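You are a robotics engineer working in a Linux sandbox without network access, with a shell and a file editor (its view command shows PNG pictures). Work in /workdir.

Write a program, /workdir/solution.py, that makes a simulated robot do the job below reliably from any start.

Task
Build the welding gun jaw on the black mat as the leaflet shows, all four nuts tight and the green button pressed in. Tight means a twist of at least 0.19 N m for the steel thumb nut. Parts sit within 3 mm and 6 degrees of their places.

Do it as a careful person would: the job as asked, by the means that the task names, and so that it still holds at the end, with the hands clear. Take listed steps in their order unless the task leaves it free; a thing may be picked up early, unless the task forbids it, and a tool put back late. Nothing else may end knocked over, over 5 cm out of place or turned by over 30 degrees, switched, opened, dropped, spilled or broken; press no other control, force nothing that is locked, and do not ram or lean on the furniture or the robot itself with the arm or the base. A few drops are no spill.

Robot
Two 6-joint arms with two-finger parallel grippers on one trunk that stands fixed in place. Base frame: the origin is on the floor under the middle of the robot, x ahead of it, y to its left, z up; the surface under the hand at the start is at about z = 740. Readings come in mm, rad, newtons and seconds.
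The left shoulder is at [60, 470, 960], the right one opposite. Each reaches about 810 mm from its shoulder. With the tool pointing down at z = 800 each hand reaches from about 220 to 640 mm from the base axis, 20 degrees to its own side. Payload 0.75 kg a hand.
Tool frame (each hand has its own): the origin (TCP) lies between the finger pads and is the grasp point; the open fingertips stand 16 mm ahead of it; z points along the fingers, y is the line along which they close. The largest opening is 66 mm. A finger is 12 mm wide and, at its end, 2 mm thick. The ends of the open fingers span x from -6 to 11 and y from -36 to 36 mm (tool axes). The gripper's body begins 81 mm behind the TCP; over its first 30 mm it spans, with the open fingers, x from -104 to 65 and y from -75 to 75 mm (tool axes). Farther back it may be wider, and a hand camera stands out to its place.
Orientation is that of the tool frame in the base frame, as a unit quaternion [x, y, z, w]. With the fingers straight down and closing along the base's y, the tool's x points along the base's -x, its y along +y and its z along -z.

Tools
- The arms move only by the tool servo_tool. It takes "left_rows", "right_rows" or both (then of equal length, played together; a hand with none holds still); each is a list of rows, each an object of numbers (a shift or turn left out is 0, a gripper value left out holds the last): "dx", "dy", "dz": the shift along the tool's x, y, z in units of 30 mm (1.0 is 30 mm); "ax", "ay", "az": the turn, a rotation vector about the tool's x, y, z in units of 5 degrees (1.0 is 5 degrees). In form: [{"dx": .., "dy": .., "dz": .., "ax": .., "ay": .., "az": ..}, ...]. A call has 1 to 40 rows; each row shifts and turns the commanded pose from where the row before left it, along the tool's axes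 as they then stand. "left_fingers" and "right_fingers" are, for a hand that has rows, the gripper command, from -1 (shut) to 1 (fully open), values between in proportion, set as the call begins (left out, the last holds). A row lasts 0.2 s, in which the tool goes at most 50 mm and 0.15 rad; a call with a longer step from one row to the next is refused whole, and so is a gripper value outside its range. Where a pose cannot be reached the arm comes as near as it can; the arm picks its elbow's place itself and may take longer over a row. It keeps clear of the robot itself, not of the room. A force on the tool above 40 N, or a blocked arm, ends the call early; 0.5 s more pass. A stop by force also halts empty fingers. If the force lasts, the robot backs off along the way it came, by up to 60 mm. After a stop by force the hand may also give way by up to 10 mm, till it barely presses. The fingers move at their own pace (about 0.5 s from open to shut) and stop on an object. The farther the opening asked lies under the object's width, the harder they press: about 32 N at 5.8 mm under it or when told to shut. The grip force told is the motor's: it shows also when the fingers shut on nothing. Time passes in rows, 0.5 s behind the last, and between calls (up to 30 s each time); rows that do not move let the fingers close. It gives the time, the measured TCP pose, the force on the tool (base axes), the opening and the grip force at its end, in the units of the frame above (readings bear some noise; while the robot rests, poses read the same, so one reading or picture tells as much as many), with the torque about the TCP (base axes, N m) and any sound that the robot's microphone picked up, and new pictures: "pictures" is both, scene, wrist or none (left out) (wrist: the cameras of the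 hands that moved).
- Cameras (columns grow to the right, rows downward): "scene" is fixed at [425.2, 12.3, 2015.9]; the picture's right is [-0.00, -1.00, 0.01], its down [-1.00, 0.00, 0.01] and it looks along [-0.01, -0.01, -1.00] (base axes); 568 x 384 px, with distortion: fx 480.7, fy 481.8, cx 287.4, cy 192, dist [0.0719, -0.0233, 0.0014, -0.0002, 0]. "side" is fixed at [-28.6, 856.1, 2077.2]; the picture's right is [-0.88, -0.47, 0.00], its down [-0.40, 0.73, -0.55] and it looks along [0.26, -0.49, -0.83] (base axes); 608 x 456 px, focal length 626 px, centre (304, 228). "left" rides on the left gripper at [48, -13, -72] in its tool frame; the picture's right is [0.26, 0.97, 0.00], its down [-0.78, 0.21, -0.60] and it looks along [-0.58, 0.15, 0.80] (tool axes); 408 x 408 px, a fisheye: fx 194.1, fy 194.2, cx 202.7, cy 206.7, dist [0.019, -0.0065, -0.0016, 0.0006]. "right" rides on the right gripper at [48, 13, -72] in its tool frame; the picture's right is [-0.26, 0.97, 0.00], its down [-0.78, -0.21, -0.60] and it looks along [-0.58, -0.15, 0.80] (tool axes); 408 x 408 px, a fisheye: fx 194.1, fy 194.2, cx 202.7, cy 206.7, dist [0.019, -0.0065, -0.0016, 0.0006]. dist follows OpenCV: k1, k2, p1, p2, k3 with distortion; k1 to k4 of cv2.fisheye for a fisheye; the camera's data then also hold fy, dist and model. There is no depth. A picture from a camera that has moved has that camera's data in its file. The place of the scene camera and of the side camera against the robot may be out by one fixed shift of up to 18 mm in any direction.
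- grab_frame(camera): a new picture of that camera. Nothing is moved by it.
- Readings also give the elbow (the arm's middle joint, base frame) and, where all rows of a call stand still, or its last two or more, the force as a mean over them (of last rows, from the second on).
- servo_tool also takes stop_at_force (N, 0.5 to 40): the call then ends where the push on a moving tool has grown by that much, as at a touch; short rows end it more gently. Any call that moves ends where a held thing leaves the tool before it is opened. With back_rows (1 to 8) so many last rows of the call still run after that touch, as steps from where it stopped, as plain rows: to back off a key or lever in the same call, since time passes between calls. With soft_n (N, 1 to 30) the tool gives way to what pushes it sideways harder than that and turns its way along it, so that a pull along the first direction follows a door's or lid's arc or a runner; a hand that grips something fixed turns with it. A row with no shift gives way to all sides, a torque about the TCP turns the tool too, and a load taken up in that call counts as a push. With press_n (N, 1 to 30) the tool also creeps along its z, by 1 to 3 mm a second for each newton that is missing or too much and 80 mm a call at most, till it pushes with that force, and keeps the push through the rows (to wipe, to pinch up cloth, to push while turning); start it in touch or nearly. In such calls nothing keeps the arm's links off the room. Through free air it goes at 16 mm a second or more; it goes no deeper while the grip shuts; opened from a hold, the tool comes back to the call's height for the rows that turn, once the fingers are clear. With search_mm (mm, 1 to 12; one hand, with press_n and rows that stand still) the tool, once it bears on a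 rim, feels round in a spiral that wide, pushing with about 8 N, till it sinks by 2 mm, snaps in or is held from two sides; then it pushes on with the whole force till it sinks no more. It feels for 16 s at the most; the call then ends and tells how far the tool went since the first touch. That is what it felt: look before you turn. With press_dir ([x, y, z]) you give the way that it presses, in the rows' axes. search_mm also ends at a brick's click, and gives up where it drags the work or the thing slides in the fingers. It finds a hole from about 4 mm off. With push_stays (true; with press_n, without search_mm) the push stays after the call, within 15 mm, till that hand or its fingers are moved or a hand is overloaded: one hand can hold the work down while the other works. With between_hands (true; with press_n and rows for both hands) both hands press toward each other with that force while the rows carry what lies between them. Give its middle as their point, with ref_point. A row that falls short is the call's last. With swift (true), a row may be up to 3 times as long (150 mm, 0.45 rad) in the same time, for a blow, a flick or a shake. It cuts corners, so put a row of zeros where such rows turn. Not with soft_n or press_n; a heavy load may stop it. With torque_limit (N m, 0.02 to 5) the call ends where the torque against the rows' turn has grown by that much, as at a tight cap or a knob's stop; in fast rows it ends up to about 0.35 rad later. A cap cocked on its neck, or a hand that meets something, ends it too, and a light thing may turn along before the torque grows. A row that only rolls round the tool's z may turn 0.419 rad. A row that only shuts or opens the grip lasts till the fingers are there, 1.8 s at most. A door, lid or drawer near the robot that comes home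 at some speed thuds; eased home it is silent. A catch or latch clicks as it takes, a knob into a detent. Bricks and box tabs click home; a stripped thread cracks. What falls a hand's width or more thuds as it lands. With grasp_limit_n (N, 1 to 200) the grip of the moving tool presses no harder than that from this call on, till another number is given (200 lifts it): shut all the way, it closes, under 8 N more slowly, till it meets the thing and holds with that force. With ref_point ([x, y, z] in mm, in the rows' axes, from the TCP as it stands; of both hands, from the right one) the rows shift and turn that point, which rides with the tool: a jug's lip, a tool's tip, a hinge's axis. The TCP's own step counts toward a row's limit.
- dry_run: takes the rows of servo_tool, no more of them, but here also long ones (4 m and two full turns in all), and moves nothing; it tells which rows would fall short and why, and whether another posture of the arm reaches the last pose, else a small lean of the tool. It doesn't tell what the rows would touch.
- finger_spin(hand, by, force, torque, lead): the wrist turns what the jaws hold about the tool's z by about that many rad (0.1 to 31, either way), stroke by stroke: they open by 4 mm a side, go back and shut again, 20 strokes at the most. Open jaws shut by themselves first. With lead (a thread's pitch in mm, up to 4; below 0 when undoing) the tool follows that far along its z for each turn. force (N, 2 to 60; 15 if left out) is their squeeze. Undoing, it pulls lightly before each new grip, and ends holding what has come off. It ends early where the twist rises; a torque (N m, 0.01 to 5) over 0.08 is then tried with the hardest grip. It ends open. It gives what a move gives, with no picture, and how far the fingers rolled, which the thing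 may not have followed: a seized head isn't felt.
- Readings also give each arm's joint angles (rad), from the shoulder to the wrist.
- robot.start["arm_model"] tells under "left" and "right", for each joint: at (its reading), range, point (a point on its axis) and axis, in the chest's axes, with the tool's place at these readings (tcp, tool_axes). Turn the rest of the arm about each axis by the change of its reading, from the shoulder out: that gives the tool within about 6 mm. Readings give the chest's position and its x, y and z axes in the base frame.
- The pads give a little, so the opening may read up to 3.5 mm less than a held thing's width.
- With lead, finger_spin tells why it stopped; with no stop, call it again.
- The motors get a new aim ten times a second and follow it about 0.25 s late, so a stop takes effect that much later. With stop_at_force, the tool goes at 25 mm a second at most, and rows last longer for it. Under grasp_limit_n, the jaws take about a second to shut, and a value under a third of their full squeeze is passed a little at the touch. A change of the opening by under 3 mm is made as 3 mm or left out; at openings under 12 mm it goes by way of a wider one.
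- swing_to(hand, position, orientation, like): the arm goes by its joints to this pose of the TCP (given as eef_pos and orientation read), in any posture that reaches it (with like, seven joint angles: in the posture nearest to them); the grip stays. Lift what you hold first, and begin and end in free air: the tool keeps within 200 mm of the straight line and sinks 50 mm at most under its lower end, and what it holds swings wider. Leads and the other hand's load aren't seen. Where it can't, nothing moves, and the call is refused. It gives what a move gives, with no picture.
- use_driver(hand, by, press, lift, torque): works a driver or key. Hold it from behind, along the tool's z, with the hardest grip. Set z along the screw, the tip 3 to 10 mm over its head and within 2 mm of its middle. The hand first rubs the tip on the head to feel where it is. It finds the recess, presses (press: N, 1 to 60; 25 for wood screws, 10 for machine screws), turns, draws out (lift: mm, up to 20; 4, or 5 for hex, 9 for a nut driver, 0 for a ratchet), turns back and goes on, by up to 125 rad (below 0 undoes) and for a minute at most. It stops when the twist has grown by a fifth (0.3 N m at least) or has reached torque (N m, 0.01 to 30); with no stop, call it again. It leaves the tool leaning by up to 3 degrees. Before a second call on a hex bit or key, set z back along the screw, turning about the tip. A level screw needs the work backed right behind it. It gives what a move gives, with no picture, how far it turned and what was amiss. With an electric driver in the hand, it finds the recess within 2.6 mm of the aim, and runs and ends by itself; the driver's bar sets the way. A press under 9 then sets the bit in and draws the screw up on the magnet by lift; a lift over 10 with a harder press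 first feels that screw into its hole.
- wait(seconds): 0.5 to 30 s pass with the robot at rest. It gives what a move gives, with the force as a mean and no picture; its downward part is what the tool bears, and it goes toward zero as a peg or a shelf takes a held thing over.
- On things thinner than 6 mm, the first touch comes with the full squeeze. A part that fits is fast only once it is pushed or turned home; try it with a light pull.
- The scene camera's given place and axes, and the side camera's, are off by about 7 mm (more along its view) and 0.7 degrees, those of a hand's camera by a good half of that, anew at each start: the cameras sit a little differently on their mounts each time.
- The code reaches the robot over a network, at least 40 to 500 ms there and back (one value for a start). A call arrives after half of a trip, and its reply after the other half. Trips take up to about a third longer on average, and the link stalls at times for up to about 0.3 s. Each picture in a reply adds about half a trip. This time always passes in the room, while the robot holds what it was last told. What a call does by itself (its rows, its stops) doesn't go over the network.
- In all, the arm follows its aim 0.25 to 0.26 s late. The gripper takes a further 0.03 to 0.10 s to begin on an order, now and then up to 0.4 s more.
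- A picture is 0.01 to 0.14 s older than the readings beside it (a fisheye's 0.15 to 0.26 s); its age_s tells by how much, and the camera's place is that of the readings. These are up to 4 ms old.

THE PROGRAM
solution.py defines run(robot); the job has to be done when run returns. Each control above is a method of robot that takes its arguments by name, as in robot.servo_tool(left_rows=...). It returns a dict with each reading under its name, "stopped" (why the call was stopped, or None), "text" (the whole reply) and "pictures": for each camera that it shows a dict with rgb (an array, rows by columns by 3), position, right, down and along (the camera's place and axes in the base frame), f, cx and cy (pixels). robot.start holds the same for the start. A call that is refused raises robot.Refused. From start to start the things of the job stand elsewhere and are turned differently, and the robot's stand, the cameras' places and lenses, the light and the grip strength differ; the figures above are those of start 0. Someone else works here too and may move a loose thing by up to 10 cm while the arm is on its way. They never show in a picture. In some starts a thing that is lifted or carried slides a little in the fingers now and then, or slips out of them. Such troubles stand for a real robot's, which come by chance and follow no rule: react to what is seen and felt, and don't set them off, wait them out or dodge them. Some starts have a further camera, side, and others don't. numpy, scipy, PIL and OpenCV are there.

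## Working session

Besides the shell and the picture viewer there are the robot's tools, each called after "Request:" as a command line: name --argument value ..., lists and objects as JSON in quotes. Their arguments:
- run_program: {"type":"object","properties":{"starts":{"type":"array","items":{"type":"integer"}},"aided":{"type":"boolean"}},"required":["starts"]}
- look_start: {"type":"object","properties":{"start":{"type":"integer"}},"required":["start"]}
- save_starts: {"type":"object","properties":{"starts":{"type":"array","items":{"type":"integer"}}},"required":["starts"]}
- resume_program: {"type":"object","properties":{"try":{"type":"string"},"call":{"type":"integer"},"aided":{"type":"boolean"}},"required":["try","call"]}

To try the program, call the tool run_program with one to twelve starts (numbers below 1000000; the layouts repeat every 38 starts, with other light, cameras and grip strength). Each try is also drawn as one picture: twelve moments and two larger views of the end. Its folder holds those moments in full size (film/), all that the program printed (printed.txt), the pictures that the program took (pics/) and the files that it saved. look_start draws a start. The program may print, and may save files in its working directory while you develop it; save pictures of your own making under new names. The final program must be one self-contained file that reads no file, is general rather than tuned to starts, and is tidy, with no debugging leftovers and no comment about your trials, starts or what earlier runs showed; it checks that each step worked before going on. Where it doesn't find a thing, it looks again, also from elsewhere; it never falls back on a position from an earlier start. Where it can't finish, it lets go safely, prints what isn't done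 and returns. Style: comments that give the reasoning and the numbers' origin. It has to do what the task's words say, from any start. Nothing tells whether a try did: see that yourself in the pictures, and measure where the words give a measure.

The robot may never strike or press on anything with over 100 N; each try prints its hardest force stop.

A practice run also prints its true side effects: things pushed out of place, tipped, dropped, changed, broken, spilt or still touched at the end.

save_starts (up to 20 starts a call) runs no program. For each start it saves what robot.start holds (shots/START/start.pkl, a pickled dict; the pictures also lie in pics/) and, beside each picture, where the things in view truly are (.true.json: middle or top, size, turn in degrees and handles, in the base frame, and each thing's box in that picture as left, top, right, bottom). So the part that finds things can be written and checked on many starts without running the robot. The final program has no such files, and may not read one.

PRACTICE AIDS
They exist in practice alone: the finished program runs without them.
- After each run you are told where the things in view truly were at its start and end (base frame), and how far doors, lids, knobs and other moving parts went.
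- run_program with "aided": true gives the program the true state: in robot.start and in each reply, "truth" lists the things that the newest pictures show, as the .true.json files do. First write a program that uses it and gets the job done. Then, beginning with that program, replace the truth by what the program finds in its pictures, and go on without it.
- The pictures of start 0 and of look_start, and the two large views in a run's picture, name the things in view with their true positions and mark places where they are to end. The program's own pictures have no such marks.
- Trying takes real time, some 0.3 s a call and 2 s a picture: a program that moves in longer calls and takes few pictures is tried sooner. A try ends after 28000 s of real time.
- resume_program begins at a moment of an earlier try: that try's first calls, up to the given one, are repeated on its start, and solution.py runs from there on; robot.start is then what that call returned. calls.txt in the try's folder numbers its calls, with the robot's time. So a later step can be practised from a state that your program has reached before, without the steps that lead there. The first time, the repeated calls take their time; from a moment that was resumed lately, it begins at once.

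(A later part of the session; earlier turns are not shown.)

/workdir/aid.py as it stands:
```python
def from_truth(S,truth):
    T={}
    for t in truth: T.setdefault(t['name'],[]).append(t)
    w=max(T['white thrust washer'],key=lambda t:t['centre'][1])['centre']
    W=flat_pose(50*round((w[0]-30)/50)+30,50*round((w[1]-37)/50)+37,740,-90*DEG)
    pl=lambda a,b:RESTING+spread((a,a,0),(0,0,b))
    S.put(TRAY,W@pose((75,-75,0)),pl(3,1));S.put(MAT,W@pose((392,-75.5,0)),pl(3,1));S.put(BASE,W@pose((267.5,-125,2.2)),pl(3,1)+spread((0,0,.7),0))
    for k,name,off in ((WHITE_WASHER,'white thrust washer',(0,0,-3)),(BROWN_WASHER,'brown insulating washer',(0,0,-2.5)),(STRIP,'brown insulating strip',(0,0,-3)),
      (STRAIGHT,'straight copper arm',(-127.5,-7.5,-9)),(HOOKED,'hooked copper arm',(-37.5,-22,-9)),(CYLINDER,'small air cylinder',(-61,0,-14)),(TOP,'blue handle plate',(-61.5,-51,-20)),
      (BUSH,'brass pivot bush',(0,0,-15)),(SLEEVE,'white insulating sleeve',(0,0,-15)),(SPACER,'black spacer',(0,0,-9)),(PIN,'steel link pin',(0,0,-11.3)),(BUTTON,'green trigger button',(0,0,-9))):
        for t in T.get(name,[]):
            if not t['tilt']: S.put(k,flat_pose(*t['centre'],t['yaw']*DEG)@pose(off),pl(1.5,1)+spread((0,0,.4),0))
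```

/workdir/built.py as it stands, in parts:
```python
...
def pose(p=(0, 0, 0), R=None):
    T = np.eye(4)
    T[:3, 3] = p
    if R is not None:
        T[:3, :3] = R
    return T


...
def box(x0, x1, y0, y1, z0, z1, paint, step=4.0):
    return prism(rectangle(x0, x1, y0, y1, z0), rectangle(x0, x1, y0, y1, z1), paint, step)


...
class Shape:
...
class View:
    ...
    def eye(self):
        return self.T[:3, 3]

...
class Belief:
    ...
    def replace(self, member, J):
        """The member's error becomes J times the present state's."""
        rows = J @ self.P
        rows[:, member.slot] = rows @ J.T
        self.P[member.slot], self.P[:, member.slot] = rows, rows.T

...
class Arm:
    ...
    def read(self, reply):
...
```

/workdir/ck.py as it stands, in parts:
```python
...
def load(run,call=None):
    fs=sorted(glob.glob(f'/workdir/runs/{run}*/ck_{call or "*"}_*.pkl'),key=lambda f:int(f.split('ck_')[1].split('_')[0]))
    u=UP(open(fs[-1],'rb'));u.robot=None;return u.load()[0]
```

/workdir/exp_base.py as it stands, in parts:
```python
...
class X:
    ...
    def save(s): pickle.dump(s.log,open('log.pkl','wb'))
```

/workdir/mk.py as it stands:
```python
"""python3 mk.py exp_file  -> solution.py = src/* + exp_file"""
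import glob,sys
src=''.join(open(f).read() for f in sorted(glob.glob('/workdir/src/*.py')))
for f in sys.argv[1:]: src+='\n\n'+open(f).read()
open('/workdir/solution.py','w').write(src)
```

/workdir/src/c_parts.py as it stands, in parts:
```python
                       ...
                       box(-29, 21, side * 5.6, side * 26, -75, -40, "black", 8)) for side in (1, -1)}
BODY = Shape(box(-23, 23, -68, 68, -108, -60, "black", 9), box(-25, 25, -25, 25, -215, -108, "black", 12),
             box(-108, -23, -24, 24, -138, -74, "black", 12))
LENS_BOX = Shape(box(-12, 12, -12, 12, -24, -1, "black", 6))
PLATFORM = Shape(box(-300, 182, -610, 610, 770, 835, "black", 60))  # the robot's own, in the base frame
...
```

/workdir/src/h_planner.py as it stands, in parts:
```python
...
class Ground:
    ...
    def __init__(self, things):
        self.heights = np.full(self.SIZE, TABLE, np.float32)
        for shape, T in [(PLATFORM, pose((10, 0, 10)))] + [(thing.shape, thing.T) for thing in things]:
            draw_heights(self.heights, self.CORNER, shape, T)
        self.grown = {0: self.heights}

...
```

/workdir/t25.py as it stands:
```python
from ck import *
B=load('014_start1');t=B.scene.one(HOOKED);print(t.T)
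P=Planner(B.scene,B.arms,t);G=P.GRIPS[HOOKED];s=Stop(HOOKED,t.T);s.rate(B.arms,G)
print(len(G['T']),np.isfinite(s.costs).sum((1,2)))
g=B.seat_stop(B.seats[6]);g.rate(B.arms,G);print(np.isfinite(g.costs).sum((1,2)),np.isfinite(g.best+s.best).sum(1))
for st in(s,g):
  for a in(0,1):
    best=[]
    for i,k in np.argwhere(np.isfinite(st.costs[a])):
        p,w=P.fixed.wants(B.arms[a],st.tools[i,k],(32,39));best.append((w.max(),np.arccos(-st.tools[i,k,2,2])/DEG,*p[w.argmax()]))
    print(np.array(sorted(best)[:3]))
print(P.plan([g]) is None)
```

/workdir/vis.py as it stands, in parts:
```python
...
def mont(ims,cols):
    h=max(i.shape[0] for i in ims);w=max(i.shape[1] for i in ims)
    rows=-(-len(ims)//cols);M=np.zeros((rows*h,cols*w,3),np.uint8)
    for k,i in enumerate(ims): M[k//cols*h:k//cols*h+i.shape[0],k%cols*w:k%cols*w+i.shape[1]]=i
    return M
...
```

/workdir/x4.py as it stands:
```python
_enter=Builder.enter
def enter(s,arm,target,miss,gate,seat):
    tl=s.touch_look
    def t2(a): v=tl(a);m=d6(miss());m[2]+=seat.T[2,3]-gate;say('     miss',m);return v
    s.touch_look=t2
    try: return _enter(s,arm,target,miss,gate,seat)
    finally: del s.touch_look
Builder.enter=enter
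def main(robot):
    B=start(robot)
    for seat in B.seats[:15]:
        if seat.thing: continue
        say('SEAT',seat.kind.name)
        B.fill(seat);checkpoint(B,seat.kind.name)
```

```bash
cd /workdir; cat src/g_finder.py | head -260
```

```text
# ----------------------------------------------------------------------------------------------
# Finding things whose places are not known
# ----------------------------------------------------------------------------------------------
def wood_colour(views):
    """The bench is most of what a hand's camera sees below it, and the only large thing of its hue."""
    colours = np.vstack([log_colours(view.rgb[20:200:4, 60:350:4]).reshape(-1, 3) for view in views])
    return np.median(colours[(abs(colours[:, :2] - (0.26, -0.37)) < (0.18, 0.23)).all(1) & (colours[:, 2] > 4.2)], 0)


def tints(rgb, wood):
    """Colours as PAINTS has them; taking off the wood's removes the camera's cast and exposure."""
    return log_colours(rgb) - wood.astype(np.float32)


def likeness(tint, paint, shade=1.0):
    """0 to 1: how well colours suit a paint, from full light to this much of the way to shade."""
    lit, shaded, scatter = np.array(PAINTS[paint], np.float32)
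    off, way = (tint - lit) / scatter, (shaded - lit) / scatter * np.float32(shade)
    off -= np.clip(off @ way / (way @ way), 0, 1)[..., None] * way
    return 1 / (1 + (np.einsum("...i,...i", off, off) / 6) ** 2)


class Sheet:
    """A picture as it falls on the bench's plane, where every solid's image is convex."""
    CELL, HALF = 2.0, 165

    def __init__(self, view):
        self.view, self.eye = view, view.eye.copy()
        steps = np.arange(-self.HALF, self.HALF) * self.CELL
        points = np.stack(np.broadcast_arrays(self.eye[0] + steps[:, None], self.eye[1] + steps, TABLE), -1)
        pixels = view.pixels(points).astype(np.float32)
        self.rgb = cv2.remap(cv2.GaussianBlur(view.rgb, (3, 3), 0.6), pixels, None, cv2.INTER_LINEAR)
        free = view.sees(points[::3, ::3].reshape(-1, 3)).reshape(len(steps) // 3, -1).astype(np.uint8)
        free = cv2.erode(cv2.resize(free, self.rgb.shape[:2], interpolation=cv2.INTER_NEAREST), np.ones((13, 13)))
        # Slanting views are coarse and see less behind things.
        self.weight = (free * np.clip(1.15 - (np.hypot(steps[:, None], steps) / steps[-1]) ** 2 * 1.15, 0, 1)).astype(np.float32)
        self.odd = None

    def channel(self, name):
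        if name == "edges":
            return edge_field(self.rgb.astype(np.float32) @ View.MIX.T, lambda slope: self.view.clarity(0.7 * slope))
        return self.odd if name == "odd" else likeness(tints(self.rgb, self.view.arm.wood), name)

    def cells(self, points, parts=1):
        """Where points show, as (column, row), in these parts of a cell."""
        stretch = (self.eye[2] - TABLE) / np.maximum(self.eye[2] - points[:, 2:], 20)
        return np.rint(parts * ((points[:, 1::-1] - self.eye[1::-1]) * stretch / self.CELL + self.HALF)).astype(np.int32)

    def mark_odd(self, things, bench):
        """Marks the colours and edges that the known things don't account for."""
        size, near = self.weight.shape, np.ones((3, 3))
        faces, labels, lines = [None, ("wood", 1.0)], np.zeros(size, np.uint8), np.zeros((*size, 3), np.float32)
        cv2.fillConvexPoly(labels, self.cells(bench), 1)
        rim = cv2.polylines(np.zeros(size, np.uint8), [self.cells(bench)], True, 1, 7)
        things = [t for t in things if norm((t.middle - self.eye)[:2]) < self.HALF * self.CELL + t.shape.radius]
        pieces = [(apply(t.T, np.vstack([p.skin[:, :3], p.creases[:, :3]])), p, t.kind) for t in things for p in t.shape.pieces]
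        blind = np.zeros(size, np.uint8)
        for points, piece, kind in sorted(pieces, key=lambda entry: entry[0][:, 2].max() + (entry[1].paint == "hole")):
            outline = cv2.convexHull(self.cells(points))
            if piece.paint == "hole":
                cv2.fillConvexPoly(labels, cv2.convexHull(self.cells(points[points[:, 2] > points[:, 2].max() - 1.5])), 0)
            elif len(piece.limbs) or kind in (LEAFLET, CYLINDER):  # round metal has highlights and mirror images all over
                cv2.fillConvexPoly(labels if kind is TRAY else blind, outline, int(kind is not TRAY))
            else:
                top = cv2.convexHull(self.cells(points[points[:, 2] > points[:, 2].max() - 1.5]))
                for polygon, face in ((outline, (piece.paint, 1.3)), (top, (piece.paint, 0.45))):
                    faces += [face] * (face not in faces)
                    cv2.fillConvexPoly(labels, polygon, faces.index(face))
        for thing in things:
            known = self.view.lines_of(thing.shape, thing.T)
            ends = [self.cells(known["points"] + 4 * way * known["tangents"]) for way in (-1, 1)]
            across = unit(np.diff([self.cells(known["points"] + way * known["tangents"], 100) for way in (-1, 1)], axis=0)[0][:, ::-1] * (1, -1))
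            for a, b, direction in zip(*ends, doubled(across)):
                cv2.line(lines, tuple(map(int, a)), tuple(map(int, b)), (*map(float, direction), 1), 3)
        tint, field = tints(self.rgb, self.view.arm.wood), self.channel("edges")
        explained = cv2.dilate((labels == 0).astype(np.float32), near)
        for label, face in enumerate(faces[1:], 1):
            explained = np.maximum(explained, likeness(tint, *face) * cv2.dilate((labels == label).astype(np.uint8), near))
        # An edge is accounted for by a known line that runs nearby in the same direction.
        edges = np.maximum(norm(field) - 1.3 * np.maximum((field * lines[..., :2]).sum(-1), 0), 0)
        self.blind = cv2.dilate(blind, near)
        odd = np.maximum((1 - explained) * (1 - 0.5 * lines[..., 2]), cv2.dilate(edges, np.ones((2, 2))))
        self.odd = (odd * (1 - 0.7 * rim) * (1 - self.blind)).astype(np.float32)


class Relief:
    """What several pictures show at each place of the bench and each height above it."""
    CORNER, SIZE = np.array([150.0, -660]), (345, 700)  # all that the hands can reach

    def __init__(self, views):
        self.sheets = [Sheet(view) for view in views]
        self.layers = {}

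    def gather(self, images, level):
        total = np.zeros(self.SIZE + images[0].shape[2:], np.float32)
        for sheet, image in zip(self.sheets, images):
            shrink = 1 - level / (sheet.eye[2] - TABLE)
            row, column = (sheet.eye[:2] - self.CORNER) / Sheet.CELL - Sheet.HALF * shrink
            total += cv2.warpAffine(image, np.array([[shrink, 0, column], [0, shrink, row]]), self.SIZE[::-1])
        return total

    def layer(self, name, level, doubt=0.1):
        """A channel's mean over the pictures that see a place, with a prior of this weight for 'nothing there'."""
        if (name, level) not in self.layers:
            if name == "seen":
                self.layers[name, level] = self.gather([sheet.weight for sheet in self.sheets], level)
            else:
                images = [(sheet.channel(name).T * sheet.weight.T).T for sheet in self.sheets]
                self.layers[name, level] = (self.gather(images, level).T / (self.layer("seen", level).T + doubt)).T
        return self.layers[name, level]

    def places(self, cells):
        return self.CORNER + np.asarray(cells) * Sheet.CELL

    def cells(self, points):
        return np.rint((points[:, 1::-1] - self.CORNER[::-1]) / Sheet.CELL).astype(np.int32)

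    def bench(self):
        """The corners of the bench top as far as it shows."""
        wood = cv2.morphologyEx((self.layer("wood", 0) > 0.45).astype(np.uint8), cv2.MORPH_OPEN, np.ones((7, 7)))
        corners = self.places(cv2.convexHull(np.argwhere(wood).astype(np.int32))[:, 0])
        return np.c_[corners, np.full(len(corners), TABLE)]

    def draw(self, layer, anchors, paint, known, random, count=30000):
        """Poses (x, y, yaw) that lay one of anchors on a place of their paint that no known thing takes."""
        free = np.zeros(self.SIZE, np.uint8)
        cv2.fillConvexPoly(free, self.cells(self.bench()), 1)
        for thing in known:
            for piece in thing.shape.pieces[:1] if thing.kind in (TRAY, LEAFLET) else thing.shape.pieces:
                if thing.kind in (TRAY, LEAFLET) or piece.paint == paint != "black":
                    cv2.fillConvexPoly(free, cv2.convexHull(self.cells(apply(thing.T, piece.skin[:, :3]))), 0)
        cells = np.argwhere(free & (cv2.blur(layer, (3, 3)) > 0.45))
        if not len(cells):
            return np.zeros((0, 3))
        yaws = random.uniform(-np.pi, np.pi, count)
        arms = np.exp(1j * yaws) * (random.choice(anchors, count)[:, :2] @ (1, 1j))
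        return np.c_[self.places(random.choice(cells, count)) - np.c_[arms.real, arms.imag], yaws]

    def search(self, kind, R, level, random, known, beside=None, near=None):
        """Likely poses (score, T) of a large thing that rests with rotation R on this level, off the known things."""
        T = shifted(pose(R=R), -Z * ((kind.shape.cloud @ R[2]).min() - level))
        skin, paints = apply(T, kind.shape.skin[:, :3]), kind.shape.paint
        eye = apply(inverse(T), Z * 1e4)
        up = (kind.shape.skin[:, 3:] @ R[2] > 0.45) & (skin[:, 2] < 45) & ~kind.shape.hides(kind.shape.skin[:, :3], eye)
        lines = kind.shape.lines(eye)
        lines = some(lines, lines["facing"] & ~kind.shape.hides(lines["points"], eye) & (abs(lines["tangents"] @ R[2]) < 0.5))
        points, across = apply(T, lines["points"]), unit(np.cross(lines["tangents"] @ R.T, Z))
        lines = some(dict(points=points, across=across, outward=unit(lines["outward"] @ R.T * (1, 1, 0))), points[:, 2] < 45)
        # Probes: (layer, points, directions of edges or None, weight). The layers are made at one height each.
        height = lambda points: int(4 * round(np.median(points[:, 2]) / 4))
        pick = random.permutation(len(lines["points"]))[:70]
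        probes = [("edges", lines["points"][pick], lines["across"][pick], 1.2)]
        for paint in set(paints[up]):
            probes.append((paint, random.permutation(skin[up & (paints == paint)])[:30], None, (paints[up] == paint).mean() ** 0.5))
        main, anchors = max(probes[1:], key=lambda probe: probe[3])[:2]
        ring = lines["points"][pick] + 7 * lines["outward"][pick]
        ring = ring[~kind.shape.hides(apply(inverse(T), ring * (1, 1, 0)), eye, 3)]
        probes.append((beside, ring, None, 0.7) if beside else (main, ring, None, -0.7))
        layers = [self.layer(name, height(points)) for name, points, _, _ in probes]

        def score(poses, blur):
            total, (c, s) = 0, np.array([np.cos(poses[:, 2:]), np.sin(poses[:, 2:])], np.float32)
            for layer, (_, points, across, weight) in zip(layers, probes):
                x, y = points[:, :2].T.astype(np.float32) / Sheet.CELL
                origin = ((poses[:, :2] - self.CORNER) / Sheet.CELL).astype(np.float32)
                values = cv2.remap(cv2.GaussianBlur(layer, (0, 0), blur), origin[:, 1:] + s * x + c * y, origin[:, :1] + c * x - s * y, cv2.INTER_LINEAR)
                if across is not None:  # the sheets' columns run along y, their rows along x
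                    values = blur * (values * doubled(np.stack([s * across[:, 0] + c * across[:, 1], c * across[:, 0] - s * across[:, 1]], -1))).sum(-1)
                total = total + weight * values.mean(1)
            return total / sum(max(probe[3], 0) for probe in probes)

        poses = self.draw(self.layer(main, height(anchors)), anchors, main, known, random) if near is None else (
            near + random.uniform(-1, 1, (4000, 3)) * (70, 70, 0.35))
        if not len(poses):
            return []
        for blur, keep, jitter in ((2.5, 400, 7), (2, 300, 4), (1.5, 200, 2.5), (1, 100, 1.2), (1, 60, 0)):
            scores = score(poses, blur)
            order = np.argsort(-scores)
            # One survivor for each neighbourhood of poses, so that the second best place stays in the race.
            _, first = np.unique(np.floor(poses[order] / (12, 12, 0.25)), axis=0, return_index=True)
            best = order[np.sort(first)[:keep]]
            noise = random.normal(size=(25, len(best), 3)) * jitter * (1, 1, 1.5 / kind.shape.radius)
            noise[0] = 0
            found, poses = poses[best], (poses[best] + noise).reshape(-1, 3)
        distinct = []
        for merit, (x, y, yaw) in zip(scores[best], found):
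            U = flat_pose(x, y, TABLE, yaw) @ T
            if all(norm(gap(U, other) * [1, 1, 1, 50, 50, 50]) > 20 for _, other in distinct):
                distinct.append((merit, U))
        return distinct[:6]


class Glance:
    """The part of a picture round one place, for trying out what small thing might be there."""
    HALF = 52

    def __init__(self, sheet, place):
        view = self.view = sheet.view
        self.scale = min(1.0, 1.1 * norm(place - view.eye) / view.focal[0])  # close pictures are scaled down to about 1 px a mm
        self.centre = view.pixels(place)
        steps = np.arange(-self.HALF, self.HALF + 1) / self.scale
        pixels = (self.centre + np.stack(np.meshgrid(steps, steps), -1)).astype(np.float32)
        rgb = cv2.remap(view.rgb, pixels, None, cv2.INTER_LINEAR)
        self.tint = tints(rgb, view.arm.wood)
        self.edges = cv2.GaussianBlur(edge_field(rgb.astype(np.float32) @ View.MIX.T, view.clarity), (3, 3), 0.5)
        cells = ((view.on_level(pixels, TABLE) - sheet.eye)[..., 1::-1] / Sheet.CELL + Sheet.HALF).astype(np.float32)
        self.odd = cv2.remap(cv2.dilate(sheet.odd, np.ones((2, 2))), cells, None, cv2.INTER_LINEAR)
        self.free = cv2.remap(sheet.weight, cells, None, cv2.INTER_NEAREST) > 0
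        self.edges *= (self.free * (0.35 + 0.65 * cv2.dilate(self.odd, np.ones((5, 5)))))[..., None]
        self.paints = {}

    def spot(self, points):
        return (self.view.pixels(points) - self.centre) * self.scale + self.HALF

    def paint(self, name):
        if name not in self.paints:
            # Bare metal mirrors its surroundings, so a wall that doesn't stand out says little against it.
            doubt = 0.15 if name == "steel" else 0.4
            fits = likeness(self.tint, name)
            self.paints[name] = ((fits * self.odd * (1 + doubt) - doubt - 0.5 * (1 - fits) * self.odd) * self.free).astype(np.float32)
        return self.paints[name]

    def merits(self, kind, T, shifts, others=()):
        """The evidence, in px of clear edge, for a thing of this kind at T shifted by each of shifts."""
        shape, view, eye = kind.shape, self.view, apply(inverse(T), self.view.eye)
        lines = view.lines_of(shape, T)
        skin, slant = apply(T, shape.skin[:, :3]), (shape.skin[:, 3:] * unit(eye - shape.skin[:, :3])).sum(1)
        points = np.vstack([lines["points"], skin])
        shown = np.r_[np.ones(len(lines["points"]), bool), slant > 0.25] & ~shape.hides(apply(inverse(T), points), eye)
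        if others:
            shown[shown] = view.sees(points[shown], others)
        lines, facing = some(lines, shown[:len(lines["points"])]), shown[len(lines["points"]):]
        per_mm = self.scale * view.focal[0] / norm(eye - shape.middle)
        _, normals, _ = view.across(lines["points"], lines["tangents"])
        lengths = 2.5 * per_mm * norm(np.cross(lines["tangents"], unit(lines["points"] - view.eye)))
        middle = apply(T, shape.middle)
        moves = (self.spot(middle + shifts) - self.spot(middle))[:, None]
        total = (((View.sample(self.edges, self.spot(lines["points"]) + moves) * doubled(normals)).sum(-1) - 0.14) * lengths).sum(1)
        if facing.any():
            area = cv2.contourArea(cv2.convexHull(self.spot(skin).astype(np.float32))) * facing.sum() / (slant > 0.25).sum()
            total += 0.13 * area * View.sample(self.paint(shape.paint[0]), self.spot(skin[facing]) + moves) @ (slant[facing] / slant[facing].sum())
        return total


class Finder(Scene):
    LOOSE = spread((3, 3, 2.5), (2.5, 2.5, 2))

    def __init__(self):
        super().__init__()
        self.bench = None  # the corners of the bench top
        self.unknown = []  # places where something shows that is none of the known things
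        self.refuted = []  # (kind, place) that a close look has ruled out

    def settle(self, views):
        """Steadies the views that show known things, the most telling ones first."""
        sure = [thing for thing in self.things if thing.sure]
        amount = lambda view: sum(len(lines["points"]) for *_, lines in self.sightings(view, [t for t in sure if t not in view.used], 330))
        for count, view in sorted(((amount(view), view) for view in views), key=lambda pair: -pair[0]):
```

```bash
cd /workdir; cat src/g_finder.py | sed -n 261,500p
```

```text
            if count > 30:
                self.steady(view)

    def start_over(self):
        """Fits all pictures anew to all that has been found, since early fits to few lines can have gone astray."""
        self.P[:] = 0
        for member in self.members:
            self.P[member.slot, member.slot] = member.prior
        for arm in {view.arm for view in self.views}:
            present = arm.q
            arm.tool.errors.values[:] = 0
            arm.tool.absorb(-arm.tool.rest)
            for view in self.views:
                if view.arm is arm:
                    arm.tool.moved_to(view.q)
                    view.frame.reset(np.eye(4), np.zeros((6, 6)), arm.camera)
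                    view.frame.hang_on(None)
                    view.used = set()
            arm.tool.moved_to(present)
        self.settle(self.views)

    def facing(self, thing, views, most=6):
        """The views that show most of a thing."""
        seen = [(sum(1 / norm(lines["points"] - view.eye) ** 2), view) for v in views for view, _, lines in self.sightings(v, [thing])]
        return [view for _, view in sorted(seen, key=lambda pair: -pair[0])[:most]]

    def find_base(self, views):
        """The first things to be found, in pictures whose poses are still several degrees off."""
        rough, tried = RESTING + spread((10, 10, 0.5), (0, 0, 3)), []
        for _, T in Relief(views).search(BASE, np.eye(3), 2, self.random, [], "black")[:4]:
            plate = self.put(BASE, T, rough)
            shares = [(self.fit([view], [plate]).share(), view) for view in self.facing(plate, views, 4)]
            self.forget(plate)
            if shares:
                tried.append((np.mean([share for share, _ in shares]), T, max(shares, key=lambda pair: pair[0])[1]))
        share, T, view = max(tried, key=lambda entry: entry[0], default=(0, None, None))
        if share > 0.55:
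            plate = self.put(BASE, T, rough)
            plate.prior = RESTING + spread((3.5, 3.5, 0.5), (0, 0, 2))
            self.steady(view)
            self.settle(self.facing(plate, [other for other in views if other.arm is view.arm], 4))
        return share > 0.55

    def overlap(self, kind, T, leave_out=()):
        """The share of a thing that would lie inside known things."""
        skin = kind.shape.skin[::1 + len(kind.shape.skin) // 300]
        points = apply(T, skin[:, :3] - 1.5 * skin[:, 3:])
        inside = np.zeros(len(points), bool)
        for thing in self.things:
            if thing not in leave_out and norm(thing.middle - apply(T, kind.shape.middle)) < thing.shape.radius + kind.shape.radius:
                inside |= thing.shape.sunk(apply(inverse(thing.T), points), 1)
        return inside.mean()

    def behind_mat(self):
        """(x, y, yaw) of a leaflet that stands a hand's width behind the mat and faces the robot."""
        return np.r_[apply(self.one(BASE).T, (105, 225, 0))[:2], -np.pi / 2]

    def find_large(self, kind, relief, views):
        """Looks for one more thing of a large kind."""
        hints = dict(beside="wood", near=self.behind_mat()) if kind is LEAFLET else dict(beside="wood") if kind is MAT else {}
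        guesses = [(merit, T) for R in kind.rests for level in ((0, 12) if kind is STRIP else (0,))
                   for merit, T in relief.search(kind, R, level, self.random, self.things, **hints)]
        if kind is RACK:  # its strips hide most of it, but tell where it may be
            guesses += [(0.5, flat_pose(*apply(strip.T, (0, y, 0))[:2], TABLE, heading(strip.T)))
                        for strip in self.all(STRIP) for y in (-29, 29) if strip.middle[2] > TABLE + 12]
        vacant = lambda T: kind is MAT or self.overlap(kind, T) < 0.12 and all(
            norm((twin.middle - apply(T, kind.shape.middle))[:2]) > 20 for twin in self.all(kind))
        guesses = sorted((guess for guess in guesses if vacant(guess[1])), key=lambda guess: -guess[0])
        level = RESTING + spread((3.5, 15 if kind is LEAFLET else 3.5, 0), (0, 0, 2))
        tried = []
        for merit, T in guesses[:6]:
            if merit > max(0.05, 0.7 * guesses[0][0]):
                # First as lying level; only if that fits badly as leaning on something.
                for handicap, covariance in ((0, level), (0.06, self.LOOSE), (0.08, 9 * self.LOOSE))[:3 if kind in MOVABLE else 1]:
                    thing = self.put(kind, T, about_middle(kind, T, covariance))
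                    match = self.fit(self.facing(thing, views, 4), [thing])
                    self.forget(thing)
                    found = nudged(T, match.steps.reshape(-1, 6).mean(0)) if match and handicap else T
                    if match and vacant(found):
                        tried.append((match.share() + 0.6 * merit - handicap, match.share(), found, self.LOOSE if handicap else level))
                    if not match or match.share() > 0.75:
                        break
        _, share, T, covariance = max(tried, key=lambda entry: entry[0], default=(0, 0, None, None))
        if share < (0.3 if kind in (LEAFLET, RACK) else 0.5):  # these two are only kept clear of
            return None
        thing = self.put(kind, T, about_middle(kind, T, covariance))
        match = self.fit(self.facing(thing, views, 6), [thing])
        match.keep()
        thing.share, thing.sure = match.share(), kind not in (LEAFLET, RACK)
        return thing

    def find_furniture(self):
        """Finds the large things in the first round of pictures, each find steadying the pictures for the next."""
        if not self.find_base(self.views):
            return False
        for kinds in ((MAT,), (TRAY, STRAIGHT, HOOKED), (TOP, STRIP, STRIP, CYLINDER), (TRAY, STRAIGHT, HOOKED, TOP, STRIP, CYLINDER, RACK, LEAFLET)):
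            if RACK in kinds:
                self.start_over()
            else:
                self.settle([view for view in self.views if TOP in kinds or view.arm.side == "left"])
            steadied = {view.arm for view in self.views if view.used}
            views = [view for view in self.views if view.arm in steadied]
            relief = Relief(views)
            for kind in kinds:
                if self.lacking([kind]):
                    self.find_large(kind, relief, views)
        self.bench = relief.bench()
        return True

    def supports(self, place, radius=9):
        """The heights above the bench of what a small thing at this place could stand on, or in."""
        around = np.vstack([place * (1, 1, 0), place * (1, 1, 0) + radius * circle(Z, 6)])
        heights = np.arange(62, -1, -0.5)
        column = (around[:, None] + (TABLE + heights[:, None]) * Z).reshape(-1, 3)
        solid = np.zeros(len(column), bool)
        levels = set()
        for thing in self.things:
            if thing.kind not in (LEAFLET, *SMALL) and norm((thing.middle - place)[:2]) < thing.shape.radius + radius:
                solid |= thing.shape.depth(apply(inverse(thing.T), column)) < 0
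                for x, y, z0, z1, _ in thing.shape.bores:
                    if norm((apply(thing.T, (x, y, z1)) - place)[:2]) < radius:
                        levels |= {thing.T[2, 3] - TABLE + z for z in (z0, z0 + 5)}
        solid[len(heights) - 1::len(heights)] = True
        levels |= set(heights[solid.reshape(len(around), -1).argmax(1)])
        levels = sorted(levels)
        return [level for k, level in enumerate(levels) if k == 0 or level - levels[k - 1] > 1.4]

    def oddities(self, relief, things):
        """Places (x, y, z) where all pictures show something that is not known, the clearest first."""
        for sheet in relief.sheets:
            sheet.mark_odd(things, self.bench)
        levels, layers = (8, 16, 26, 36), []
        for level in levels:
            seen = relief.gather([sheet.weight * (1 - sheet.blind) for sheet in relief.sheets], level)
            odd = relief.gather([sheet.weight * (1 - sheet.blind) * cv2.GaussianBlur(sheet.odd, (0, 0), 2) for sheet in relief.sheets], level)
            layers.append(odd / (seen + 0.35))
        best, level = np.max(layers, 0), np.argmax(layers, 0)
        inner = cv2.fillConvexPoly(np.zeros(relief.SIZE, np.uint8), relief.cells(self.bench), 1)
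        best *= cv2.erode(inner, np.ones((5, 5)))
        cells = np.argwhere((best >= cv2.dilate(best, np.ones((13, 13)))) & (best > 0.22))
        cells = cells[np.argsort(-best[tuple(cells.T)])[:40]]
        return [(best[tuple(cell)], np.r_[relief.places(cell), TABLE + levels[level[tuple(cell)]]]) for cell in cells]

    def guesses(self, glances, place, kinds):
        """(merit, kind, T) for each way in which a thing of these kinds could be at a place, best first."""
        levels, found = self.supports(place), []
        for kind in kinds:
            steps = np.arange(-6, 7) * 1.5 if kind is not WHITE_WASHER else np.arange(-14, 15) * 2.0
            grid = np.array(list(itertools.product(steps, steps, np.array(levels) - levels[0])))
            if sum(np.maximum(glance.paint(kind.shape.paint[0])[36:-36, 36:-36], 0).sum() for glance in glances) < 6 * len(glances):
                continue
            for R in kind.rests + ([rot(Y * a * DEG) for a in (35, 60, 120, 145)] if kind is NUT and len(levels) > 1 else []):
                yaws = [0] if abs(R[2, 2]) > 0.99 else np.arange(0, 180 if kind.two_faced else 360, 30) * DEG
                best = []
                for yaw in yaws:
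                    T = kind.resting(rot(Z * yaw) @ R, *place[:2], TABLE + levels[0])
                    merits = sum(glance.merits(kind, T, grid) for glance in glances)
                    best.append((merits.max(), kind, shifted(T, grid[merits.argmax()])))
                found.append(max(best, key=lambda guess: guess[0]))
        return sorted(found, key=lambda guess: -guess[0])

    def identify(self, sheets, place, kinds):
        """What is at a place: (merit per picture, share of its lines seen, kind, T) for the likeliest answers."""
        others = [(t.shape, t.T) for t in self.things if t.kind is not MAT]
        around = place + 8 * np.vstack([circle(Z, 4), Z])
        sheets = [(sheet.view.sees(around, others).mean() ** 2 / norm(place - sheet.eye), sheet) for sheet in sheets]
        sheets = [sheet for worth, sheet in sorted(sheets, key=lambda pair: -pair[0])[:4] if worth > 1 / 450]
        if not sheets:
            return []
        glances, answers = [Glance(sheet, place) for sheet in sheets], []
        guesses = self.guesses(glances, place, kinds)
        for merit, kind, T in guesses[:5]:
            if merit > 0.5 * max(guesses[0][0], 0):
                upright = abs(T[2, 2]) > 0.99
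                thing = self.put(kind, T, about_middle(kind, T, spread((1.2, 1.2, 1.5), (2, 2, 0) if upright else 9)))
                match = self.fit([sheet.view for sheet in sheets], [thing], least=3)
                self.forget(thing)
                if match:
                    T = nudged(T, match.steps.reshape(-1, 6).mean(0))
                    merit = sum(glance.merits(kind, T, np.zeros((1, 3)), others)[0] for glance in glances)
                    answers.append((merit / len(glances), match.share(), kind, T))
        return sorted(answers, key=lambda answer: -answer[0])

    def confirm(self, thing):
        """Decides afresh, from the present close pictures, what small part is at a thing's place and how it lies."""
        others = [other for other in self.things if other is not thing]
        sheets = [Sheet(view) for view in self.views]
        for sheet in sheets:
            sheet.mark_odd(others, self.bench)
        self.things.remove(thing)
        answers = self.identify(sheets, thing.middle, SMALL)
        self.things.append(thing)
        self.answers = answers
        own = [answer for answer in answers if answer[2] is thing.kind and answer[0] > max(6, 0.75 * answers[0][0])]
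        if own:
            T = own[0][3]
            thing.reset(T, about_middle(thing.kind, T, spread(1, (1, 1, 0) if abs(T[2, 2]) > 0.99 else 4)))
            match = self.fit(self.views, [thing], least=3)
            match.keep()
        else:
            self.refuted.append((thing.kind, thing.middle))
        return bool(own)

    def lacking(self, kinds):
        return [kind for kind in kinds for _ in range(kind.count - len(self.all(kind)))]

    def find_small(self, relief):
        """Adds the small parts that are lacking and show in a relief."""
        odd = self.oddities(relief, self.things)
        lacking = set(self.lacking(SMALL))
        tries = [(place, lacking) for _, place in odd]
        # Washers hardly stand out of the tray, but its stands are made for them.
        tries += [(apply(tray.T, (x, y, 29)), lacking & {WHITE_WASHER, BROWN_WASHER}) for tray in self.all(TRAY) for x, y, _ in TRAY_STANDS]
        answers = [(*answer, k) for k, (place, kinds) in enumerate(tries) for answer in self.identify(relief.sheets, place, kinds)]
        self.answers, explained = answers, set()
        for merit, share, kind, T, k in sorted(answers, key=lambda answer: -answer[0]):
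            ruled_out = [thing.middle for thing in self.all(*SMALL)] + [place for refuted, place in self.refuted if refuted is kind and merit < 25]
            taken = any(norm(place - apply(T, kind.shape.middle)) < 11 for place in ruled_out)
            if merit > 4 and share > 0.3 and self.lacking([kind]) and k not in explained and not taken and self.overlap(kind, T) < 0.3:
                thing = self.put(kind, T, about_middle(kind, T, spread(1, (1.5, 1.5, 0) if abs(T[2, 2]) > 0.99 else 5)))
                thing.merit, thing.share, thing.sure = merit, share, False
                explained.add(k)
        self.unknown = [place for _, place in odd if all(norm((thing.middle - place)[:2]) > thing.shape.radius + 4 for thing in self.all(*SMALL))]


def about_middle(kind, T, covariance):
    """The covariance of a pose whose turns are about the thing's middle, not its origin."""
    M = carry(-T[:3, :3] @ kind.shape.middle)
    return M @ covariance @ M.T
```

View /workdir/start0/pics/000_side.png

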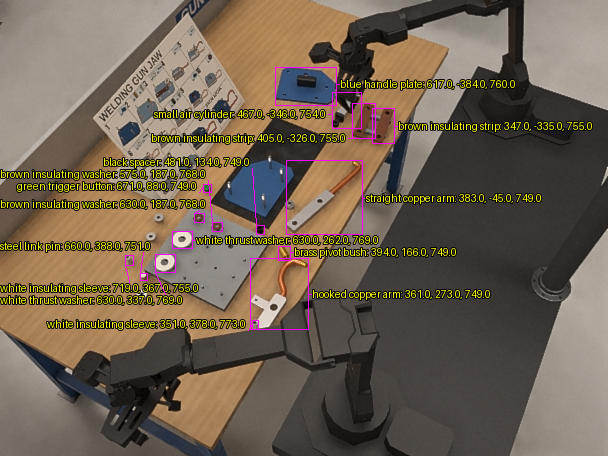

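```bash
cd /workdir; python3 - <<'E'
import cv2,vis,glob
ims=[cv2.imread('start0/pics/000_left.png')[...,::-1]]
fs=sorted(glob.glob('runs/014_start1/pics/*left.png'));print(len(fs))
ims+=[cv2.imread(f)[...,::-1] for f in fs[3:5]]
vis.save('a',vis.mont([cv2.convertScaleAbs(i,alpha=1.6) for i in ims],3))
E
cat runs/014_start1/log.txt | tail -70
```

```text
33
[115 370s]    o13 l 0.94 s1.9 n4 F[ 6.47 -7.5  -5.7 ] w29.8 z819 cpu0.0
[116 372s]    o14 l 0.85 s1.9 n4 F[ 0.38 -1.62  1.92] w29.8 z803 cpu0.1
[116 372s]      miss [-0.47  0.15  6.53 -0.02  3.77 -0.28]
[117 376s]    o15 l 0.89 s1.1 n4 F[ 6.3  -7.77 -5.21] w29.8 z794 cpu0.1
[117 376s]      miss [-0.46 -0.53  0.75  0.8   6.44 -0.31]
[118 380s]    o16 l 0.83 s2.5 n4 F[-3.42  3.24 -3.07] w29.8 z795 cpu0.1
[118 380s]      miss [-1.11 -1.35  2.1  -0.76  6.96  0.48]
[119 384s]    o17 l 0.78 s1.4 n3 F[ 0.1  -1.5  -1.88] w29.8 z802 cpu0.0
[119 384s]      miss [-0.42 -0.44  7.69 -0.06  5.8   0.16]
[120 387s]    o18 l 0.81 s1.3 n3 F[ 1.02 -2.86 -2.42] w29.8 z797 cpu0.0
[120 387s]      miss [ 1.61  0.72  0.33  0.88  3.67 -0.17]
[121 391s]    track straight arm 0.50
[121 391s]    o19 l False F[-3.79  3.78 -1.65] w29.8 z795 cpu0.1
[121 391s]      miss [-1.04  1.62  8.63  0.51  4.07 -0.63]
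[122 394s]    track straight arm 0.00
[122 394s]    o20 l 0.71 s1.8 n2 F[-3.6   3.66 -1.44] w29.8 z793 cpu0.0
[122 394s]      miss [2.03 0.84 2.38 0.71 0.62 0.04]
[123 396s]    track straight arm 0.00
[123 396s]    o21 l False F[ 1.92 -4.65 -1.41] w29.8 z789 cpu0.0
[123 396s]      miss [ 1.09  0.91 -1.7   0.8   0.12  0.13]
[124 400s]    track straight arm 0.00
[124 400s]    o22 l False F[-3.33  2.6  -1.2 ] w29.8 z789 cpu0.0
[124 400s]      miss [ 0.11  0.86 -2.58  0.82  0.04  0.03]
[127 406s]    o23 l 0.76 s1.8 n6 F[ 4.15 -3.6  -3.2 ] w46.8 z803 cpu0.0
[127 406s]   RESULT [-0.08 -0.64  3.39] tilt 1.4 base [402.73  79.07] -90.9
[127 406s] CHECKPOINT straight arm
[127 406s] SEAT hooked arm
[128 410s]    o24 l 0.90 s0.8 n3 F[ 3.   -2.59 -2.46] w65.8 z849 cpu0.0
[129 414s]    o25 l 0.79 s0.6 n2 F[-2.67  2.97 -0.04] w65.8 z852 cpu0.0
[130 416s]    o26 l 0.82 s1.9 n2 F[ 3.41 -2.45 -1.92] w65.8 z826 cpu0.0
[131 420s]    o27 l 0.87 s1.0 n2 F[ 3.61 -2.07 -2.16] w65.8 z827 cpu0.0
[131 420s]   confirm True [256. 328. 767.] [('nut', 64, 0.82, 1), ('nut', 49, 0.55, 179)] cpu0.3
[131 420s]   plan left cost 1.06 tilt 8 q6 -3 open 40 rise 0.0  -> GOAL [396. 466. 740.] tilt 8 q6 -1 open 40 rise 0.0  cpu0.3
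[132 424s]    o28 l 0.83 s0.5 n2 F[-2.91  2.21  0.77] w39.8 z813 cpu0.0
[133 426s]    o29 l 0.72 s0.9 n3 F[ 0.65 -1.19  2.15] w39.8 z780 cpu0.0
[134 427s]   hold w23.5 mid [ 1.88  0.   12.98]
[135 429s]    o30 l 0.81 s0.6 n2 F[-1.12  0.08 -4.26] w23.5 z815 cpu0.0
[135 429s]   plan left cost 1.02  -> GOAL [396. 466. 740.] tilt 8 q6 -1 open 40 rise 0.0  cpu0.0
[136 433s]    o31 l 0.58 s2.3 n1 F[-4.24 -0.27  0.52] w23.5 z779 cpu0.0
[140 441s]    o32 l 0.88 s0.4 n3 F[ 3.45 -1.98 -1.19] w65.5 z849 cpu0.0
[141 445s]    o33 l 0.79 s0.5 n2 F[-2.83  3.    0.22] w65.5 z851 cpu0.0
[142 447s]    o34 l 0.83 s1.3 n6 F[-2.44  3.34  0.19] w65.5 z822 cpu0.0
[143 451s]    o35 l 0.85 s1.2 n6 F[ 2.96 -3.95 -1.59] w65.5 z822 cpu0.0
[143 451s]   confirm True [283. 167. 765.] [('nut', 79, 0.94, 1), ('nut', 65, 0.64, 26), ('nut', 53, 0.52, 147), ('nut', 41, 0.49, 101), ('nut', 39, 0.44, 66)] cpu0.6
[143 451s]   plan left cost 1.02 tilt 1 q6 7 open 40 rise 0.0  -> GOAL [284.  66. 740.] tilt 0 q6 -1 open 40 rise 0.0  cpu0.2
[144 454s]    o36 l 0.76 s1.3 n6 F[-2.45  3.29  0.66] w40.6 z810 cpu0.0
[145 457s]    o37 l 0.67 s1.3 n5 F[ 0.48 -0.75  1.98] w40.6 z776 cpu0.0
[146 458s]   hold w23.5 mid [ 3.75  0.02 11.61]
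[147 460s]    o38 l 0.76 s0.8 n6 F[-0.61  1.04 -3.43] w23.5 z809 cpu0.0
[147 460s]   plan left cost 1.01  -> GOAL [284.  66. 740.] tilt 0 q6 -1 open 40 rise 0.0  cpu0.0
[148 463s]    o39 l 0.88 s0.8 n4 F[-2.4   4.8   0.59] w23.5 z776 cpu0.0
[152 472s]    o40 l 0.86 s0.4 n3 F[ 3.13 -2.74 -0.97] w66.0 z849 cpu0.0
[153 476s]    o41 l 0.80 s0.4 n2 F[-2.9   3.03  0.33] w66.0 z851 cpu0.0
[153 476s]   plan NONE cpu0.1
[153 476s]   plan NONE cpu0.3
[153 476s] Traceback (most recent call last):
  File "solution.py", line 2325, in run
    try: main(robot)
         ~~~~^^^^^^^
  File "solution.py", line 2343, in main
    B.fill(seat);checkpoint(B,seat.kind.name)
    ~~~~~~^^^^^^
  File "solution.py", line 2189, in fill
    self.carry(nearest or self.search(seat.kind), seat)
    ~~~~~~~~~~^^^^^^^^^^^^^^^^^^^^^^^^^^^^^^^^^^^^^^^^^
  File "solution.py", line 2164, in carry
    raise Trouble(f"there is no way to move the {thing.kind.name}")
<run_path>.Trouble: there is no way to move the hooked arm

[153 476s] CHECKPOINT fail
```

View /workdir/v/a.png

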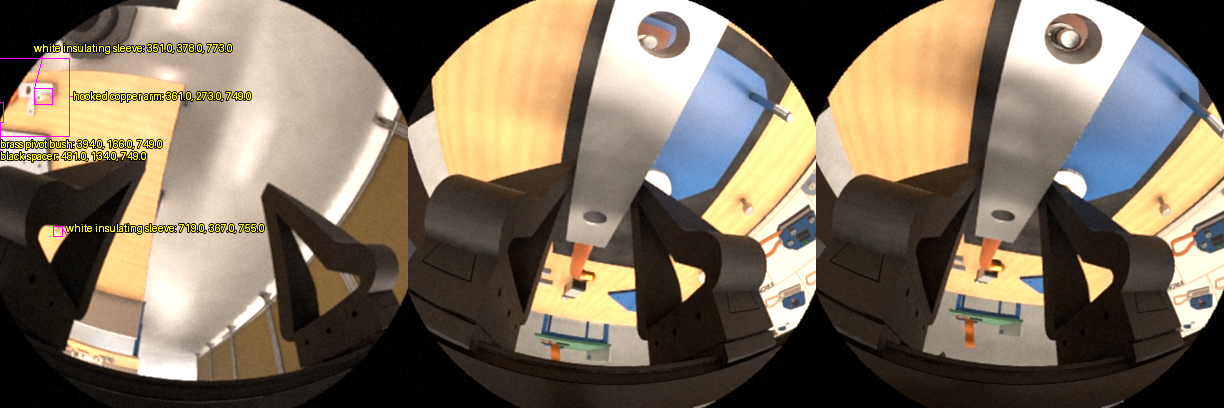

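```bash
cd /workdir; python3 - <<'E'
import re
p='src/c_parts.py';s=open(p).read()
s=s.replace('''BODY = Shape(box(-23, 23, -68, 68, -108, -60, "black", 9), box(-25, 25, -25, 25, -215, -108, "black", 12),
             box(-108, -23, -24, 24, -138, -74, "black", 12))''','''BODY = Shape(box(-23, 23, -47, 47, -81, -64, "black", 9), box(-23, 23, -75, 75, -111, -81, "black", 9),
             box(-25, 25, -25, 25, -215, -111, "black", 12), box(-108, -23, -24, 24, -138, -78, "black", 12))''')
open(p,'w').write(s)
p='src/h_planner.py';s=open(p).read()
s=s.replace('[(PLATFORM, pose((10, 0, 10)))]','[(PLATFORM, np.eye(4))]')
open(p,'w').write(s)
E
python3 t25.py; python3 mk.py dv.py x4.py
```

```text
[[  0.01   1.     0.   254.29]
 [ -1.     0.01  -0.01 298.28]
 [ -0.01  -0.     1.   739.78]
 [  0.     0.     0.     1.  ]]
349 [304   0]
[127 175] [88  0]
[[ -6.     0.47 183.97 317.39 846.  ]
 [ -5.95   0.47 184.02 310.59 845.95]
 [ -5.88   0.47 184.09 301.39 845.88]]
[]
[[ -9.91  15.05 418.41  20.31 786.83]
 [ -9.63  22.55 417.92  19.47 786.53]
 [ -7.98  15.05 418.41  19.79 784.9 ]]
[[  -9.29   44.95  409.1  -103.81  786.52]
 [  -9.04   37.45  466.59  -60.28  766.5 ]
 [  -9.04   37.45  466.59  -60.28  766.5 ]]
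[0 0s]   plan left cost 1.81 tilt 7 q6 -99 open 48 rise 0.0  -> GOAL [451. -41. 757.] tilt 8 q6 -136 open 48 rise 0.0  cpu0.0
False
```

```bash
cd /workdir; cat t24.py | head -30; cat tab.py; python3 - <<'E'
import json,glob
j=json.load(open(glob.glob('shots/1/pics/*scene.true.json')[0]));print(str(j)[:1500])
E
```

```text
from dev import *
import tab
exec(open('aid.py').read())
F=Fake(0)
res=[]
for s in range(38):
    S=Scene();arms=[Arm(F,S,h) for h in('left','right')];from_truth(S,tab.truth(s));B=S.one(BASE).T
    def need(p,free,a):
        P=apply(B,p)
        for t in range(0,62,2):
            for sg in(1,-1):
                if free: az=np.arctan2(*(P-a.tool.shoulder)[1::-1]);R=rot(Z*az)@rot(-Y*t*DEG)@DOWN
                else: R=B[:3,:3]@rot(Y*sg*t*DEG)@DOWN
                q=a.tool.solve(pose(P,R)@pose((0,0,-10)))
                if q[2]>LOWEST[2] and q[4]>LOWEST[4]: return t
        return 99
    out=[]
    for n,p,free in(('A',(0,0,75),1),('B',(95,0,75),1),('P',(120,50,75),1),('C',(-5,100,75),1),('pin',(120,100,50),1),('but',(50,95,65),1),('strip',(47,0,70),0),('hook',(120,50,75),0),('cyl',(47,100,80),0),('top',(59,48,90),0)):
        out.append(f"{n} {need(p,free,arms[0]):2d}/{need(p,free,arms[1]):2d}")
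    res.append((B[0,3],B[1,3],s,' '.join(out)))
for x,y,s,o in sorted(res): print(f'{s:2d} {x:.0f},{y:4.0f} {o}')
import json,glob,collections,pickle,numpy as np
def truth(s):
    T={}
    for f in glob.glob(f'shots/{s}/pics/*.true.json'):
        for t in json.load(open(f))['things']:
            T[(t['name'],tuple(t['centre']))]=t
    return list(T.values())
if __name__=='__main__':
    D=collections.defaultdict(list)
    for s in range(38):
        for t in truth(s): D[t['name']].append((s,t))
    for n,l in D.items():
        print('==',n,len(l),l[0][1]['size'], set(k for _,t in l for k in t))
        print('; '.join(f"{s}:{t['centre'][0]:.0f},{t['centre'][1]:.0f},{t['centre'][2]:.0f} y{t['yaw']:.0f}"+(f" T{t['tilt']}" if t['tilt'] else '') for s,t in l))
{'time_s': 0.0, 'things': [{'name': 'brown insulating strip', 'centre': [294.0, -340.0, 755.0], 'size': [130.0, 30.0, 6.0], 'yaw': -86.0, 'tilt': 0, 'foot_top_z': [752.0, 758.0], 'box': [344, 96, 358, 124]}, {'name': 'white insulating sleeve', 'centre': [248.0, 92.0, 755.0], 'size': [13.0, 13.0, 30.0], 'yaw': -121.0, 'tilt': 0, 'foot_top_z': [740.0, 770.0], 'box': [339, 217, 346, 230]}, {'name': 'white thrust washer', 'centre': [530.0, 337.0, 769.0], 'size': [48.0, 48.0, 6.0], 'yaw': -90.0, 'tilt': 0, 'foot_top_z': [766.0, 772.0], 'box': [158, 276, 186, 299]}, {'name': 'brown insulating washer', 'centre': [530.0, 187.0, 768.0], 'size': [24.0, 24.0, 5.0], 'yaw': -90.0, 'tilt': 0, 'foot_top_z': [766.0, 771.0], 'box': [196, 224, 208, 233]}, {'name': 'brown insulating strip', 'centre': [352.0, -336.0, 755.0], 'size': [130.0, 30.0, 6.0], 'yaw': -86.0, 'tilt': 0, 'foot_top_z': [752.0, 758.0], 'box': [322, 94, 337, 123]}, {'name': 'white insulating sleeve', 'centre': [362.0, 170.0, 773.0], 'size': [13.0, 13.0, 30.0], 'yaw':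 4.0, 'tilt': 0, 'foot_top_z': [758.0, 788.0], 'box': [279, 228, 285, 242]}, {'name': 'white thrust washer', 'centre': [530.0, 262.0, 769.0], 'size': [48.0, 48.0, 6.0], 'yaw': -90.0, 'tilt': 0, 'foot_top_z': [766.0, 772.0], 'box': [175, 246, 200, 267]}, {'name': 'brown insulating washer', 'centre': [475.0, 187.0, 768.0], 'size': [24.0, 24.0, 5.0], 'yaw': -90.0, 'tilt': 0, 'foot_top_z': [766.0, 771.0], 'box': [221, 228, 233, 238]}, {'name': 'straight copper arm', '
```

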